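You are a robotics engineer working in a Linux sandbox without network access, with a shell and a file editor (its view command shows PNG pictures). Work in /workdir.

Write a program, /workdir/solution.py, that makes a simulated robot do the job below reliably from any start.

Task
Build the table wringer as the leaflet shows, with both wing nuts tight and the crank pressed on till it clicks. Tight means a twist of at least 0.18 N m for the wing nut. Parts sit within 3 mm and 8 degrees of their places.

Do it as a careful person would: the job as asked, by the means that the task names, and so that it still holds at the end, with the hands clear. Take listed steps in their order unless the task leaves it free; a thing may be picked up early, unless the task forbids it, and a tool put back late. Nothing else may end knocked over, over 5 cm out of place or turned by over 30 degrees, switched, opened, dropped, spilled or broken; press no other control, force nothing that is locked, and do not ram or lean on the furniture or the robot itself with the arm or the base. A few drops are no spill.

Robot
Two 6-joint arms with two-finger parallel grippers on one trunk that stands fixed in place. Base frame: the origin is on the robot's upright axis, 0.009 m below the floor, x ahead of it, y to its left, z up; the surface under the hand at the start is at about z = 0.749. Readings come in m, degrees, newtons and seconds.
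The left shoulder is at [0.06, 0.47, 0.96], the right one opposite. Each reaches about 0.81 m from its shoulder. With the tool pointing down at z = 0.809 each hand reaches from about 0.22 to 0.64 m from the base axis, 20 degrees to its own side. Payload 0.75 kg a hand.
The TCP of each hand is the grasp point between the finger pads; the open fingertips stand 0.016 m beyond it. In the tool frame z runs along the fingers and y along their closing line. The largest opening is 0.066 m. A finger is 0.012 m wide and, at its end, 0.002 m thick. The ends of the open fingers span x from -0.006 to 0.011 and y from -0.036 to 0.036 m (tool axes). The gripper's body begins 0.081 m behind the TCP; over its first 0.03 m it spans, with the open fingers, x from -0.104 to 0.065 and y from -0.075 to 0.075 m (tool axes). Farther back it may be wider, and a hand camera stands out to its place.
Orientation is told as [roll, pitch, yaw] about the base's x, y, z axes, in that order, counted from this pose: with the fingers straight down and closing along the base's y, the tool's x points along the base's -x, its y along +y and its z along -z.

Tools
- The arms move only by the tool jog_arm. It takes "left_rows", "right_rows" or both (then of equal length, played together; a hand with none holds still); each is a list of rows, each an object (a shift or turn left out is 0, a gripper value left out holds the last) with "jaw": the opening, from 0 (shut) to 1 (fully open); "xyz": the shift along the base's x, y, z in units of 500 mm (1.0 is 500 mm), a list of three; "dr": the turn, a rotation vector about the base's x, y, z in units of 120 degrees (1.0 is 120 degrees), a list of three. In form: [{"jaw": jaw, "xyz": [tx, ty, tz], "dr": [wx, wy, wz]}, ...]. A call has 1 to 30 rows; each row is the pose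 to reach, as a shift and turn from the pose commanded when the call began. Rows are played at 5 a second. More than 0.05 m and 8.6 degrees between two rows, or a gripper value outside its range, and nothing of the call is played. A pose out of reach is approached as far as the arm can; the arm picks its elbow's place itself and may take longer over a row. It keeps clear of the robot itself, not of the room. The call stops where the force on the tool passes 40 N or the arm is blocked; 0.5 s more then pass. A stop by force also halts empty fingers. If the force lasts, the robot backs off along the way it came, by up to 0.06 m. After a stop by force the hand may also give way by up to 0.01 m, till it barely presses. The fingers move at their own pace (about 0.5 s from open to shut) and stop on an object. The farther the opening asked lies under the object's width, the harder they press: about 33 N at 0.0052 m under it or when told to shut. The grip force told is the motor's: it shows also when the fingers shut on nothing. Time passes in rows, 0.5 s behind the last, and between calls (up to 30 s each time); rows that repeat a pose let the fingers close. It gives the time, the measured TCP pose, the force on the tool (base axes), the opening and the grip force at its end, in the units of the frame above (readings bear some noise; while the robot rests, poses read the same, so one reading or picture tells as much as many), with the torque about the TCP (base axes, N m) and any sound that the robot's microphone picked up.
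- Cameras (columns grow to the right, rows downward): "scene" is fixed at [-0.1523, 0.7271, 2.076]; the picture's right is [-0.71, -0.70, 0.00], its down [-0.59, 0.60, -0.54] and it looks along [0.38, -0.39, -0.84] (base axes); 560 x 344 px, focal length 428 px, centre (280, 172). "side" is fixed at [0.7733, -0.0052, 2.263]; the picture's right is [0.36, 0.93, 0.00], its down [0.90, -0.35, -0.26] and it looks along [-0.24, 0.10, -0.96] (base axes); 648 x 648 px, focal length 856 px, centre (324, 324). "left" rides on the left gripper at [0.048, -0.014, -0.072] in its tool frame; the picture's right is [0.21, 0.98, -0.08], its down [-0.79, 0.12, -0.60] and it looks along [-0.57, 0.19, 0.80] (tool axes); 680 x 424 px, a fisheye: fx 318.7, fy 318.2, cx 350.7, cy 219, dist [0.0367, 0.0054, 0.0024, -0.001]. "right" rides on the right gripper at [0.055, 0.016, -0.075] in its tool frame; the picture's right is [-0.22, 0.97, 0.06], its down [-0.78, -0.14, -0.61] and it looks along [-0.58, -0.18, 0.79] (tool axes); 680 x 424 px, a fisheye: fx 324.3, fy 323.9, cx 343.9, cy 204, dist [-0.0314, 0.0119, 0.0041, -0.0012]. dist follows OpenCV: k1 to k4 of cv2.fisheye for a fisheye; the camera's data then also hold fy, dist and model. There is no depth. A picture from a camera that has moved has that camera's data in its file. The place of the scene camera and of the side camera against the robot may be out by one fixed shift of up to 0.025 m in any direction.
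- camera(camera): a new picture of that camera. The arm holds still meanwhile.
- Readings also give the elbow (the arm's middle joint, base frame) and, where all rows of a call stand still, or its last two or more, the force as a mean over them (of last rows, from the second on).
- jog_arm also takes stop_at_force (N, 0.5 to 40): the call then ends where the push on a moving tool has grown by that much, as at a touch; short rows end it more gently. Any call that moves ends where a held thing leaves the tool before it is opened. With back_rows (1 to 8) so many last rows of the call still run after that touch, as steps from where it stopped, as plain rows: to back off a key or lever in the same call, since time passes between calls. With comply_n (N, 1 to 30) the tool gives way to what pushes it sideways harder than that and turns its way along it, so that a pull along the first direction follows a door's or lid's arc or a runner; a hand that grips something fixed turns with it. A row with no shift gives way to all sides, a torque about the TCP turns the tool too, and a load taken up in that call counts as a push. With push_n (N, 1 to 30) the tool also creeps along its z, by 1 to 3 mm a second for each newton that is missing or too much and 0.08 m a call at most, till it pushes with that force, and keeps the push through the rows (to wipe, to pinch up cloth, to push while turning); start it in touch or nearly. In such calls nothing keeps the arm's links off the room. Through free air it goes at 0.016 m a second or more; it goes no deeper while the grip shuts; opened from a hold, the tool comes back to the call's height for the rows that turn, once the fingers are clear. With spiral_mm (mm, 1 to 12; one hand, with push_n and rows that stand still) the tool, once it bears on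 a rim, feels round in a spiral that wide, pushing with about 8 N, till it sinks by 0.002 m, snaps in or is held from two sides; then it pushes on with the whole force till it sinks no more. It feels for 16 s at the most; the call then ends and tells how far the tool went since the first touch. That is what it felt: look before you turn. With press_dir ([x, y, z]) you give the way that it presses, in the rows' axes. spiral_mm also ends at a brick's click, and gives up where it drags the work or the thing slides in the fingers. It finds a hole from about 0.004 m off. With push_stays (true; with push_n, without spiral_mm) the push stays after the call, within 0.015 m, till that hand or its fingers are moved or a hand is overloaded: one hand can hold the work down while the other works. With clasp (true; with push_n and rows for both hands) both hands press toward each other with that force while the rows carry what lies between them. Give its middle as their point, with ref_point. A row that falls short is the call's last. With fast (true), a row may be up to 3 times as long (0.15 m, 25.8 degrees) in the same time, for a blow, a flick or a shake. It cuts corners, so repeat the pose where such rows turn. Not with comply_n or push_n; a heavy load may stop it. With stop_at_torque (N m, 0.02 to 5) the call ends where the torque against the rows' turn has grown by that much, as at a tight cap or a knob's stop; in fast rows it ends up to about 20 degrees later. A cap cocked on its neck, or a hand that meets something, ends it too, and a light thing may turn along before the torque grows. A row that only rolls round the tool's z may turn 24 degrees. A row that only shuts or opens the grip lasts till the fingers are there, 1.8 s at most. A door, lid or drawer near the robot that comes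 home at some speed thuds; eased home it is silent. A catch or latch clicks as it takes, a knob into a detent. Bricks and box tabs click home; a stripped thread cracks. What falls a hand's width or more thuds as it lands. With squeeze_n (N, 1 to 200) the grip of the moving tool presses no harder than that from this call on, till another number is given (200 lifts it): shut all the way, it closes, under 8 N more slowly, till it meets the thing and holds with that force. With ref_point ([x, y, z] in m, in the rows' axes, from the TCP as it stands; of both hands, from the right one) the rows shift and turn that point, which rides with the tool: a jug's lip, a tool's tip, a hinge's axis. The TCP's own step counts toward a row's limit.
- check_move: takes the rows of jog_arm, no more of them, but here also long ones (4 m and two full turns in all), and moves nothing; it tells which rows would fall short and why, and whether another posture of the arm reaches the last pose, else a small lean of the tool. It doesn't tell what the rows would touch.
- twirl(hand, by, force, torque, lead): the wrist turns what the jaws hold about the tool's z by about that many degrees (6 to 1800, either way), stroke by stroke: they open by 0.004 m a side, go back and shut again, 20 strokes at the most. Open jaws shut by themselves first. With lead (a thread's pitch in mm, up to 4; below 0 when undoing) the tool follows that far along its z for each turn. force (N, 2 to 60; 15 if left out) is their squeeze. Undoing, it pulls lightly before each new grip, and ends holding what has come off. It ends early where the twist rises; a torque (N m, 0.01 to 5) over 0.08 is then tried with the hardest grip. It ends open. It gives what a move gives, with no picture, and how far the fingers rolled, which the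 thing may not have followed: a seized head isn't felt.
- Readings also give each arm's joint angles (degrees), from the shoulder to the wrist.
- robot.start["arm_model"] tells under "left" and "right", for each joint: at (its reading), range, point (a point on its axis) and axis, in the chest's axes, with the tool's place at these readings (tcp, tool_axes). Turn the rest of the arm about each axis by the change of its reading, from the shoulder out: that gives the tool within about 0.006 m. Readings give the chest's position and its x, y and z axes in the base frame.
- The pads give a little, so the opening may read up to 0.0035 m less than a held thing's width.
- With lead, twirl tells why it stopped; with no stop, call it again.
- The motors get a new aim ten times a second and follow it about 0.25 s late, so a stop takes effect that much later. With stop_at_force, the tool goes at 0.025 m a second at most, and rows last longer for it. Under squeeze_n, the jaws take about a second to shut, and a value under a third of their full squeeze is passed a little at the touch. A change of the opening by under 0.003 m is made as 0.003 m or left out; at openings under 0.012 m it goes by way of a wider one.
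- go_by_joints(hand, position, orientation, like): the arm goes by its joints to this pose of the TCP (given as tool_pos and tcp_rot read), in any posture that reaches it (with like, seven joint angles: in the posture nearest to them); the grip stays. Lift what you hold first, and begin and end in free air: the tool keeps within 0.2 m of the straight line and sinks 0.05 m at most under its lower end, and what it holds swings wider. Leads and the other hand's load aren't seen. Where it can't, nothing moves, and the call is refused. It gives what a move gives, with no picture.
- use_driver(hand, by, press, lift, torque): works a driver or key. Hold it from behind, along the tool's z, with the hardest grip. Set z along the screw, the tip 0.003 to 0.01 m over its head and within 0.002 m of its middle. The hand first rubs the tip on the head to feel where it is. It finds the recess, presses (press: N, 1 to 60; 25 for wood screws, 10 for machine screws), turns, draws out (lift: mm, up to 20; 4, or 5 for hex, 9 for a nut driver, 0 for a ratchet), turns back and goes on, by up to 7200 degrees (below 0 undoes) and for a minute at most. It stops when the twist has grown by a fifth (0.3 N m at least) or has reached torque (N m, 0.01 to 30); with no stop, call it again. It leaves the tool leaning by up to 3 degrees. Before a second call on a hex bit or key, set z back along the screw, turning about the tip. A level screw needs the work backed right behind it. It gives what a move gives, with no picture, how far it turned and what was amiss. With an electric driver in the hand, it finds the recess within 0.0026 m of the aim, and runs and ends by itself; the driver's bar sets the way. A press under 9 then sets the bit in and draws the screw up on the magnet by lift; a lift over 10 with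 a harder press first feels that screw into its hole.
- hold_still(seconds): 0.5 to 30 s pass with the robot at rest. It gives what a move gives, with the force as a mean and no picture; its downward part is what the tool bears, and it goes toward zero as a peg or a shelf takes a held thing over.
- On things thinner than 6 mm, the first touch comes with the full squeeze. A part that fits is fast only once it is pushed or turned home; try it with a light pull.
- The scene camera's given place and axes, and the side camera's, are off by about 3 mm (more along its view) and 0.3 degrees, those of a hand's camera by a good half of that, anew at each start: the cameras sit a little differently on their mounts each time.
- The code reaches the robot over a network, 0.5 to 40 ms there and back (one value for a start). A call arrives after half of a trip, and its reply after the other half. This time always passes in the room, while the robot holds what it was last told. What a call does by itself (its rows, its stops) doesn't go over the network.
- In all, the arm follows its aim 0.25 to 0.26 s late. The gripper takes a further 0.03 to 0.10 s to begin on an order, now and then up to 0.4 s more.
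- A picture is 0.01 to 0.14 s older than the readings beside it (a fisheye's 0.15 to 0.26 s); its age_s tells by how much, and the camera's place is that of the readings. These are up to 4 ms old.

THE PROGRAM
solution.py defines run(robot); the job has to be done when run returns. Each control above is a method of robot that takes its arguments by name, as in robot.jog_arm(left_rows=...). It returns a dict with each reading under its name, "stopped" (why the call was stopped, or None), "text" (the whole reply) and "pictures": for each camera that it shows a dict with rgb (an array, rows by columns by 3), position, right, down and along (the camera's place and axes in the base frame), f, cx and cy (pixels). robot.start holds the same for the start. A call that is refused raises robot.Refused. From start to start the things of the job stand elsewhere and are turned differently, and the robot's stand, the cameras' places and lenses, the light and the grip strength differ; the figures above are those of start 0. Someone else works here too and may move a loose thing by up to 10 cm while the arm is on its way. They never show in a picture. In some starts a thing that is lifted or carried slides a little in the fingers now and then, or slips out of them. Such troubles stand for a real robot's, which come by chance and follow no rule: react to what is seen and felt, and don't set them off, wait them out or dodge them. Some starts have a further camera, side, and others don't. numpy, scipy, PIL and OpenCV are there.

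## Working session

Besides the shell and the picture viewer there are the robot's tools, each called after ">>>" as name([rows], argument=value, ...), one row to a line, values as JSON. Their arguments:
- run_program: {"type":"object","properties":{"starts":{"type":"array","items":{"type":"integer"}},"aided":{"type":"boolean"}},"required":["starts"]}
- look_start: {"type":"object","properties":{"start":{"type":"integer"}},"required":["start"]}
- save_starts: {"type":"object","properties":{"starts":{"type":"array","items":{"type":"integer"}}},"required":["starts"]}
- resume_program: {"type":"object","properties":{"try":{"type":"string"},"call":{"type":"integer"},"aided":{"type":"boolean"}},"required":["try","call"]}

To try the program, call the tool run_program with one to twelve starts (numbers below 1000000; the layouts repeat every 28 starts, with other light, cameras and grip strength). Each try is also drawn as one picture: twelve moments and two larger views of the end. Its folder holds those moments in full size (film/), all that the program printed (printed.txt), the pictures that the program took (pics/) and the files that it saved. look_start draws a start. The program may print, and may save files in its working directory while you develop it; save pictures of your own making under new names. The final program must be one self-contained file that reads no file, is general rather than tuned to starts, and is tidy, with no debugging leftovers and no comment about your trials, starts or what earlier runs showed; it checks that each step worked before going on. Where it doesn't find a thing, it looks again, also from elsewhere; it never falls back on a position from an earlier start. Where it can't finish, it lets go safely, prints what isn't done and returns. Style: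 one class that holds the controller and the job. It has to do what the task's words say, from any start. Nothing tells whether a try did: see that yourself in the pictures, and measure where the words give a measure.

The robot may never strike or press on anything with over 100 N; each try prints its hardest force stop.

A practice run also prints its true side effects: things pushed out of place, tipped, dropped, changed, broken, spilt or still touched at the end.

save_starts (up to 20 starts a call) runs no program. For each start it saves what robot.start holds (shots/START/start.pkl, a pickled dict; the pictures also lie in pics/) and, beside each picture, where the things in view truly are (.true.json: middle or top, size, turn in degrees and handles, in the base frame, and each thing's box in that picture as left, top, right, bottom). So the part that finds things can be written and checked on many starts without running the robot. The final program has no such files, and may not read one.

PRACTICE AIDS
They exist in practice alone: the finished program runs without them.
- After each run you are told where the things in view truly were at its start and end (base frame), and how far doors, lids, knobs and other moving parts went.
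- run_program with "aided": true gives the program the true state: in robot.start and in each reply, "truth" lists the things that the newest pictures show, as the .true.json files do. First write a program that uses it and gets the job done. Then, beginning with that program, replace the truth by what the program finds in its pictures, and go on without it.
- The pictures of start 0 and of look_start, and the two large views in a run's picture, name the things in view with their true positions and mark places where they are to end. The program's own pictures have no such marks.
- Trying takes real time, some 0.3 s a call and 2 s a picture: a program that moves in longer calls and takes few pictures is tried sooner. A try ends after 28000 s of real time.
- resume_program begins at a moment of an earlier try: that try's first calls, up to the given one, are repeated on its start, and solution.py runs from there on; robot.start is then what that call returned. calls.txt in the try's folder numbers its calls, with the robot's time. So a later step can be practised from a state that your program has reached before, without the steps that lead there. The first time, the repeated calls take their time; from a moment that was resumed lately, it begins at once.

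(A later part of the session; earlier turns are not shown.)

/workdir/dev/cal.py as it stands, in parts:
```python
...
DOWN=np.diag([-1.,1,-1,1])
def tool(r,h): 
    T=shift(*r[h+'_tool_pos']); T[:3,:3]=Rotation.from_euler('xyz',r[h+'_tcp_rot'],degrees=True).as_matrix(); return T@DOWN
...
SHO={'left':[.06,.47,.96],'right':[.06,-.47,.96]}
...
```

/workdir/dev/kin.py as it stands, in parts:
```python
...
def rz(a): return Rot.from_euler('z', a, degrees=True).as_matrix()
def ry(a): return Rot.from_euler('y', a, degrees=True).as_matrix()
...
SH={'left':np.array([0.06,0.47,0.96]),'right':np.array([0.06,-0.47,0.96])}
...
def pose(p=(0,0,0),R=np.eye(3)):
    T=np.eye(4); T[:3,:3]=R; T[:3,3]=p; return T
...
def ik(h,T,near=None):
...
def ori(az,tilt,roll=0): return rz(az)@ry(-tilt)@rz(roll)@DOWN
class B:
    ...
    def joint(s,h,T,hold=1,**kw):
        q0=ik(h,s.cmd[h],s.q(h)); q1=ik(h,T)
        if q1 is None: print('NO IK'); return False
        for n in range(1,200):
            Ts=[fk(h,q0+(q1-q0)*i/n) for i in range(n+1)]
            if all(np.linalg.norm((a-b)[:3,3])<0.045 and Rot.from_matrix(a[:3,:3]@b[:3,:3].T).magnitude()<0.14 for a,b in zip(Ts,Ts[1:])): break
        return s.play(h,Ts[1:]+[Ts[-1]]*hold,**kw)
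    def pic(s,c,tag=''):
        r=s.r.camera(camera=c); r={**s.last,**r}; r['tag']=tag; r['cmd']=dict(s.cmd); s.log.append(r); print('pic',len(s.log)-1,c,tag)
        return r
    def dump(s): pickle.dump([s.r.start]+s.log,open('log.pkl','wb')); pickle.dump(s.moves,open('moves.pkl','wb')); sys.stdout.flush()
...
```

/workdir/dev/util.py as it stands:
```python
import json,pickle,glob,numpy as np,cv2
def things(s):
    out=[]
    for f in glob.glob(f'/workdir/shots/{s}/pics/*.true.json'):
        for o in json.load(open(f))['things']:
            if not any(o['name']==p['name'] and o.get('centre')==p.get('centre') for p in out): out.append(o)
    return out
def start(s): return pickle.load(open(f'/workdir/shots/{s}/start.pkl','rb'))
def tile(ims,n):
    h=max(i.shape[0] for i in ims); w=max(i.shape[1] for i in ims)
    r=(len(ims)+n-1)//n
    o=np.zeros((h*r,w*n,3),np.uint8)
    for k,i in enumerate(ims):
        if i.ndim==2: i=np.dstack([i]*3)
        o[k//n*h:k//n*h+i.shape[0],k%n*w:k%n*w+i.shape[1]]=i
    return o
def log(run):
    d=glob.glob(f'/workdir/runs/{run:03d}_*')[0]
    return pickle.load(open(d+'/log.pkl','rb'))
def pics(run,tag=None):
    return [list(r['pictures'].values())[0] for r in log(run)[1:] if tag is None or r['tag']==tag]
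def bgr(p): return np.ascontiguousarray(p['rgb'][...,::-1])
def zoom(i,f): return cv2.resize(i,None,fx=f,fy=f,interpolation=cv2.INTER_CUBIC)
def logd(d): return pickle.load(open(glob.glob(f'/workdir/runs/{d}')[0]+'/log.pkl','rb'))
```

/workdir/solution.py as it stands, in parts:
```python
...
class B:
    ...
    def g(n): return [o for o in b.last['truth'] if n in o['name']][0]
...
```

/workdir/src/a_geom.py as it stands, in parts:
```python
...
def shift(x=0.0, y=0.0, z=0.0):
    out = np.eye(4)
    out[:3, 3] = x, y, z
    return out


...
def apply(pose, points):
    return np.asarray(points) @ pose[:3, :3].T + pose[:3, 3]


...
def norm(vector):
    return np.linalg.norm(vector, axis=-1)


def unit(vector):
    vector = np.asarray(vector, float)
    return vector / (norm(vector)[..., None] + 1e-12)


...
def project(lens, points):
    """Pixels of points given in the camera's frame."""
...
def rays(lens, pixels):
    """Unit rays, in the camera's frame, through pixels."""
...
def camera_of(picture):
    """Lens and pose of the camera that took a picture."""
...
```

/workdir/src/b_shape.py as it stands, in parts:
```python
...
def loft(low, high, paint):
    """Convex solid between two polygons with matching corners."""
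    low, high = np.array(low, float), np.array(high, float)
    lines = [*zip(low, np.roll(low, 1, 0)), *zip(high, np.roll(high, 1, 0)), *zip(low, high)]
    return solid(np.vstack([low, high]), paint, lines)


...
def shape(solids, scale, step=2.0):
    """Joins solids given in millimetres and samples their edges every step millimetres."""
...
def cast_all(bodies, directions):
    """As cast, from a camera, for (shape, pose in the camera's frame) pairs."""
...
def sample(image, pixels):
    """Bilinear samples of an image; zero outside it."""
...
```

View /workdir/dev/a.png

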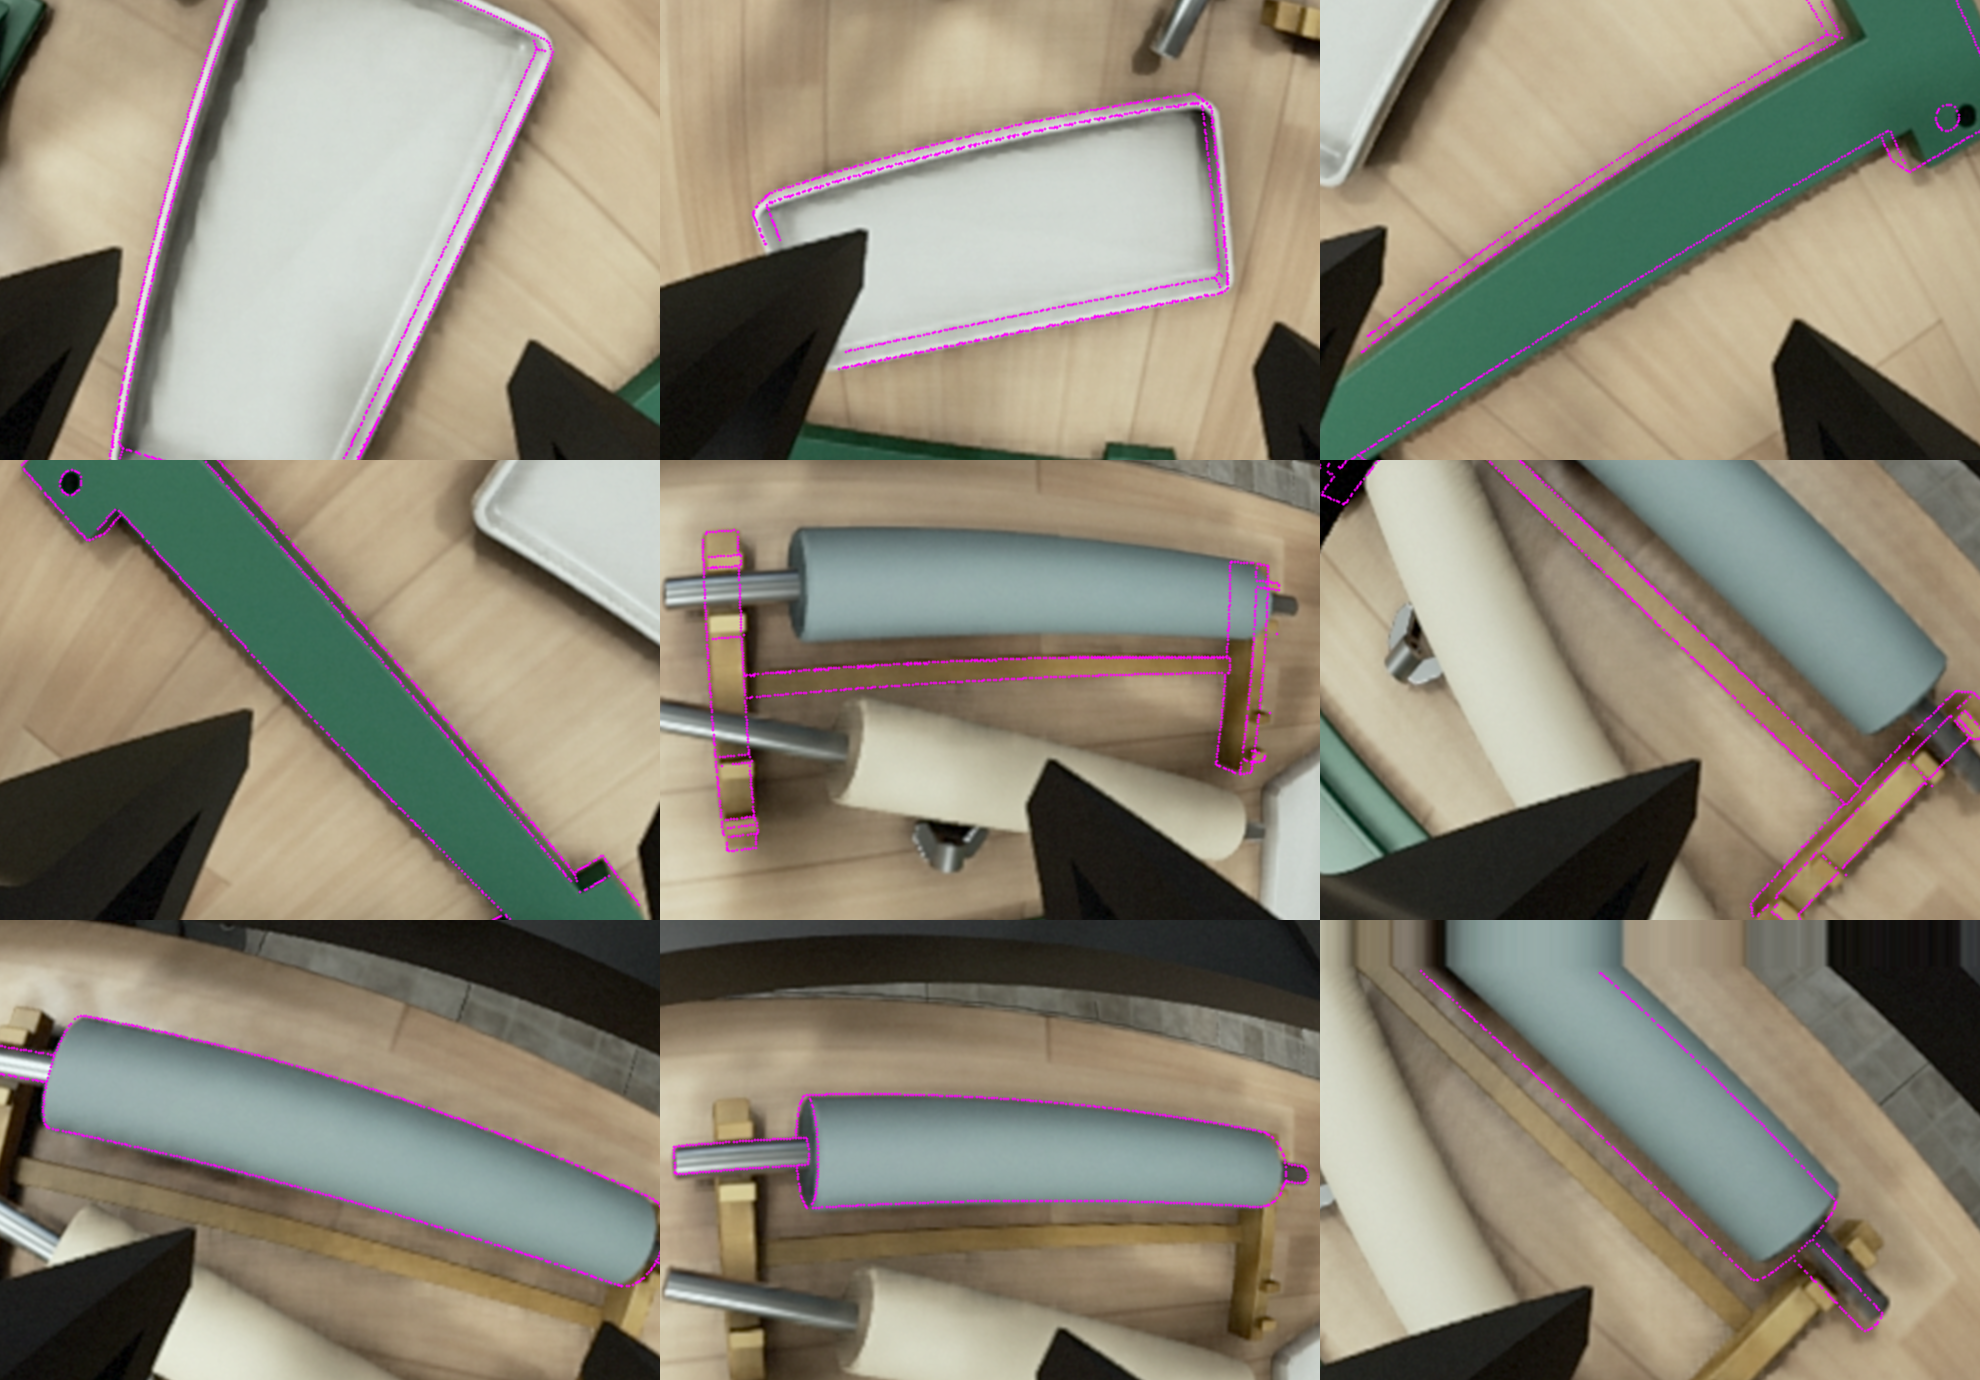

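```bash
cd /workdir/dev
cat > c7.py <<'E'
import cal
from cal import *
import matplotlib; matplotlib.use('Agg'); import matplotlib.pyplot as plt
E
python c7.py 2>&1 | tail -1
cat > c7.py <<'E'
from cal import *
rows={n:[] for n in ('bearing','brass','buffer','nut','crank')}
for s in range(40):
    S=start(s)
    for h in ('right','left'):
        p=S['pictures'][h]; im=p['rgb'].astype(np.float32); g=cv2.GaussianBlur(im,(0,0),2)+8
        u,v=np.log(g[...,0]/g[...,1]),np.log(g[...,2]/g[...,1])
        lens,C=camera_of(p); P=np.array([(x,y,.74) for x in np.arange(.3,.65,.01) for y in np.arange(-.15,.6,.01)])
        c=sample(g,project(lens,apply(inv(C),P))); c=c[c.max(1)>70]
        ref=np.median(c,0)
        for o in json.load(open(f'/workdir/shots/{s}/pics/000_{h}.true.json'))['things']:
            for n in rows:
                b=o['box']; m=((b[0]+b[2])/2,(b[1]+b[3])/2)
                if n in o['name'] and b[1]>5:
                    pt=cv2.getRectSubPix(p['rgb'],(48,48),m).astype(np.float32)
                    if (pt.max(2)<50).mean()<.15 and (not rows[n] or rows[n][-1][0]!=s): rows[n].append((s,zoom((pt/ref*[170,170,170]).clip(0,255).astype(np.uint8)[...,::-1],2)))
ims=[]
for n in rows: r=[i for _,i in rows[n]][:40]; ims+=r+[r[0]*0]*(40-len(r))
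cv2.imwrite('a.png',tile(ims,20))
E
python c7.py
```

```text
ModuleNotFoundError: No module named 'matplotlib'Traceback (most recent call last):
  File "/workdir/dev/c7.py", line 13, in <module>
    b=o['box']; m=((b[0]+b[2])/2,(b[1]+b[3])/2)
      ~^^^^^^^
KeyError: 'box'
```

View /workdir/dev/a.png

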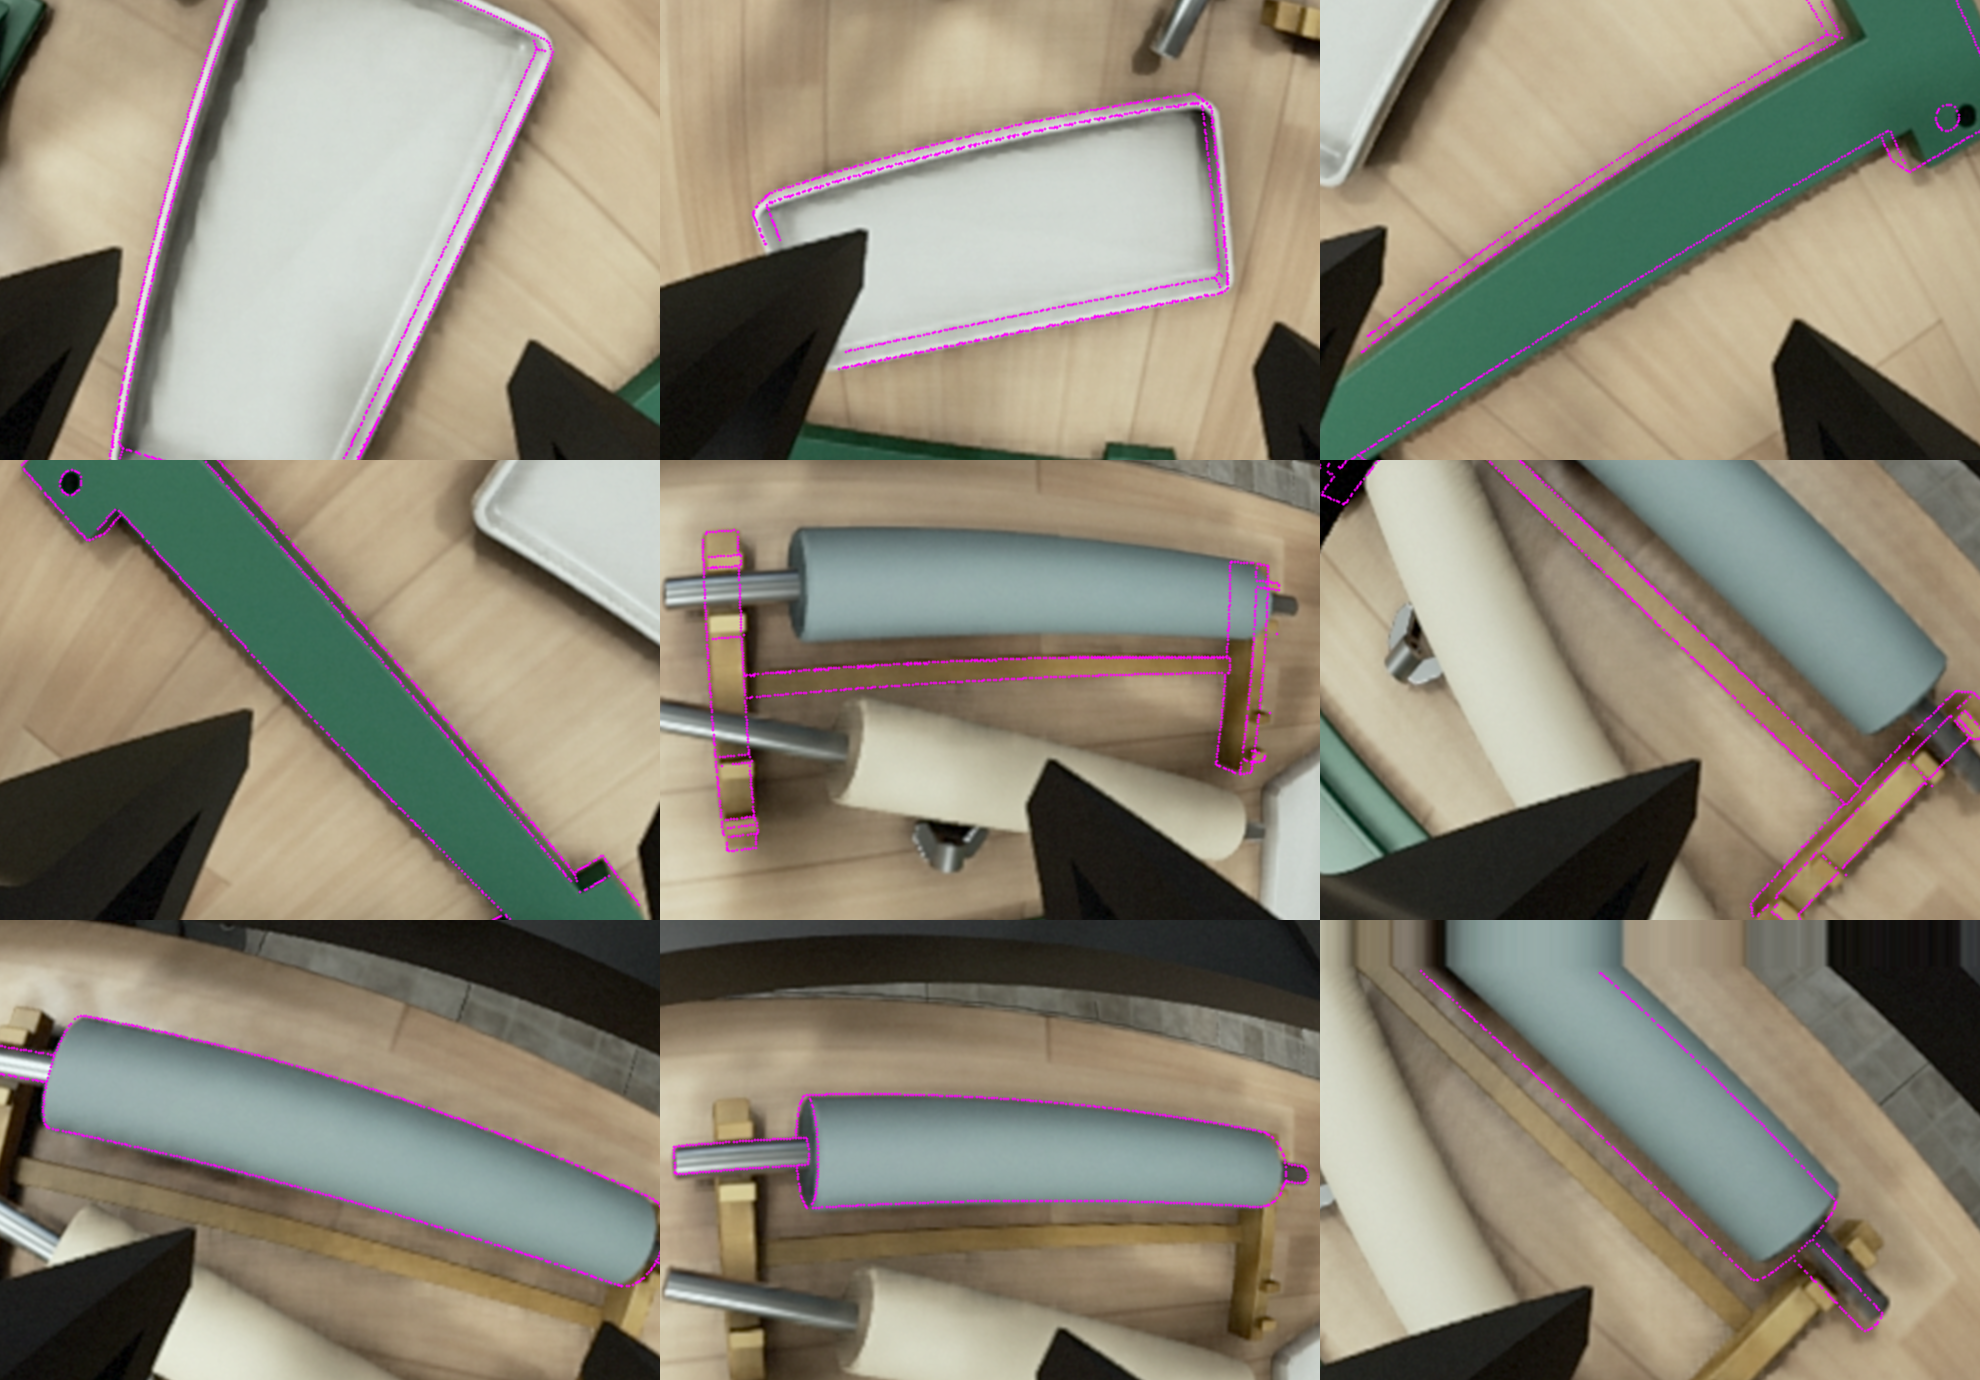

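```bash
cd /workdir/dev; cat > c8.py <<'E'
from cal import *
o=[]
for s in range(16):
    S=start(s)
    for h in ('right','left'):
        p=S['pictures'][h]; lens,C=camera_of(p); g=cv2.GaussianBlur(p['rgb'].max(2),(0,0),1)
        yy,xx=np.mgrid[:424,:680]; th=np.degrees(np.arccos(rays(lens,np.dstack([xx,yy]))[...,2]))
        o.append((th[g>45].max(),np.hypot(xx-lens.cx,yy-lens.cy)[g>45].max(),lens.fx,np.median(g[th>62]),*(inv(tool(S,h))@C)[:3,3]*1e3))
o=np.array(o); print(o.min(0),o.max(0),np.abs(o).min(0))
def fingers(w):
    S=[]
    for s in (1,-1):
        y=lambda t:1.2+s*(w/2+t)
        S.append(loft([(-2.6,y(0),16),(7.6,y(0),16),(7.6,y(2),16),(-2.6,y(2),16)],[(-32,y(8),-68),(24,y(8),-68),(24,y(38),-68),(-32,y(38),-68)],'black'))
    return shape(S,1)
FG=fingers(66)
X,Y=np.meshgrid(np.arange(.16,.82,.02),np.arange(-.72,1.05,.02),indexing='ij'); P=np.dstack([X,Y,X*0+.74]).reshape(-1,3)
S=start(3); cand=[]
def reach(h,T):
    w=T[:3,3]-T[:3,2]*.1997-SHO[h]; return .2<norm(w)<.585
for h in ('left','right'):
    lens,C=camera_of(S['pictures'][h]); M=inv(tool(S,h))@C; sg=1 if h=='left' else -1
    for az in (-60,-45,-30,-15,0,15,30,45):
        for r,tilt in ((.22,-15),(.24,-5),(.33,-15),(.33,0),(.42,-10),(.42,0),(.5,0),(.5,12)):
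            for roll in (0,-25,25):
                T=shift(*SHO[h][:2],0)@rz(sg*az)@shift(r,0,1.08)@ry(-tilt)@rz(sg*roll)@DOWN
                if not reach(h,T) or T[0,3]<.22 or (h=='right' and az>15): continue
                Q=apply(inv(T@M),P); px=project(lens,Q); d=unit(Q)
                ok=(px[:,1]>20)&(px[:,1]<400)&(d[:,2]>np.cos(np.radians(54)))&np.isinf(cast_all([(FG,inv(M))],d)[0])
                q=ok*np.clip((.42/norm(Q))**3,0,1); cand.append(((h,az,r,tilt,roll),q))
cov=np.zeros(len(P)); rr=np.minimum(norm(P[:,:2]-[.06,.47]),norm(P[:,:2]-[.06,-.47])); W=np.where(rr<.75,1,.3)*np.where((P[:,1]<-.58)|(P[:,1]>.9),.4,1)
f=lambda c:(W*(1-np.exp(-2.5*c))).sum(); ch=[]
for i in range(12): c=max(cand,key=lambda c:f(cov+c[1])); cov+=c[1]; ch.append(c)
for it in range(3):
    for i in range(12): cov-=ch[i][1]; ch[i]=max(cand,key=lambda c:f(cov+c[1])); cov+=ch[i][1]
print(sorted(c[0] for c in ch))
for row in cov.reshape(X.shape)[::-2]: print(''.join(str(min(9,int(v*5+.5))) for v in row[::-1]))
E
python c8.py
```

```text
[ 64.32 341.13 281.4    1.    45.82 -17.76 -75.8 ] [ 64.65 382.39 328.6   89.    55.66  18.57 -70.31] [ 64.32 341.13 281.4    1.    45.82   7.42  70.31]
[('left', -45, 0.33, -15, 25), ('left', -45, 0.42, 0, -25), ('left', -15, 0.22, -15, 0), ('left', 0, 0.22, -15, -25), ('left', 15, 0.42, -10, 0), ('left', 15, 0.42, 0, 25), ('left', 30, 0.5, 12, 0), ('right', -60, 0.42, -10, 25), ('right', -30, 0.5, 12, -25), ('right', -15, 0.42, -10, -25), ('right', 0, 0.22, -15, -25), ('right', 15, 0.22, -15, -25)]
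44444455555666644578667777776688888777777778886677777777789999788777777555555455554433333
34455555566667775889977888898799999778888888897777788779999999888888888855555668664444433
43355666667777888899988999997899999888899999997888888899999999999999999966677797665444444
44554667788888999999998979998999999999999999998889989999999999999999999977889987755555444
45555657889999999999999999998899999999999999999998899999999999999999999999999998866655554
35566677799999999998899999999979999999999999999979999999999999999999999999999999976666555
56677778889999999999999999999999999999999999999999799999999999999999999999999999977766663
45557889999999989999999999999999999999999999999998899999999999999899999999999999988777643
55566679999999999999999999999999999999999999999999999999999999988999999999999999988877446
56778999999999999999999999999979999999999999999999999999999988899999999999999999999889766
55778999999999999999999999999999999999999999999999999999999999999999999999999999996995443
55599999999999999999999999999999999999989699997799999999999999999999999999999999999995447
66779999999999999999999999999999999999966669977888899999999999999999988999999999999988877
66677899999999999999999999999999999999599988899999999999999999999977999999999999999988877
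44444557789999999999999999999999999999999999999999999999999999999999999999999999999988877
22344455588999999999999999999999999999999999999999999999799999999977788899999999999988877
22233345556899789998999989999999999888899998888899999999974445556667778889999999998888777
```

```bash
cd /workdir && cat dev/kin.py - > solution.py <<'E'
SURVEY=[(22,.44,5,0),(10,.22,-15,-25),(-15,.24,-15,0),(-55,.36,-12,25),(-50,.49,10,0),(-25,.5,12,-20),(-5,.42,-10,0)]
def run(robot):
    b=B(robot); TR=list(robot.start['truth']); rng=np.random.default_rng(1)
    def g(n): return [o for o in TR if n in o['name']]
    o=g('frame')[0]; k=o['size'][2]/0.206; Z=o['foot_top_z'][0]
    posts=[np.array(o['centre'])+rz(o['yaw'])@[e*.135*k,0,0] for e in (1,-1)]
    def polar(h,az,r,tilt,roll):
        sg=1 if h=='left' else -1
        return pose(SH[h]*[1,1,0]+rz(sg*az)@[r,0,1.08],ori(sg*az,tilt,sg*roll))
    def look(h,p,d,tag):
        a=b.az(h,p); sg=1 if h=='left' else -1
        for tilt,roll in ((0,rng.uniform(-90,90)),(0,0),(15,0),(-20,0)):
            R=ori(a,tilt,roll); T=pose(np.array(p)-R@(np.array([.05,0,-.074])+np.array([-0.30,0,0.954])*d),R)
            if ik(h,T) is None or T[0,3]>.56 and h=='right': continue
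            w=T[:3,3]-T[:3,2]*.12
            if T[2,3]<Z+.25 and min(np.linalg.norm((w+(SH[h]-w)*t-q)[:2]) for q in posts for t in (0,))<.19: continue
            U=polar(h,sg*a,min(.48,np.linalg.norm((T[:3,3]-SH[h])[:2])),0,0)
            if b.joint(h,U,hold=0) and b.joint(h,T): b.pic(h,tag); b.log[-1]['at']=p
            b.joint(h,U,hold=0); return
    for h in SH: b.joint(h,polar(h,5,.24,-5,0))
    for h in SH:
        for s in SURVEY:
            if b.joint(h,polar(h,*s)): b.pic(h,'survey')
        for r in b.log:
            for t in r['truth']:
                if not any(t['name']==u['name'] and np.linalg.norm(np.subtract(t['centre'],u['centre']))<.01 for u in TR): TR.append(t)
        for n in ('bearing','brass','buffer','nut','crank','drip','top bar','rest'):
            for t in g(n):
                p=np.array(t['centre'])
                if (p[1]>0)==(h=='left'): look(h,p,.36 if n in ('drip','top bar','rest') else .16,n)
        b.joint(h,polar(h,5,.24,-5,0))
    b.dump()
E
```

```text
(no output)
```

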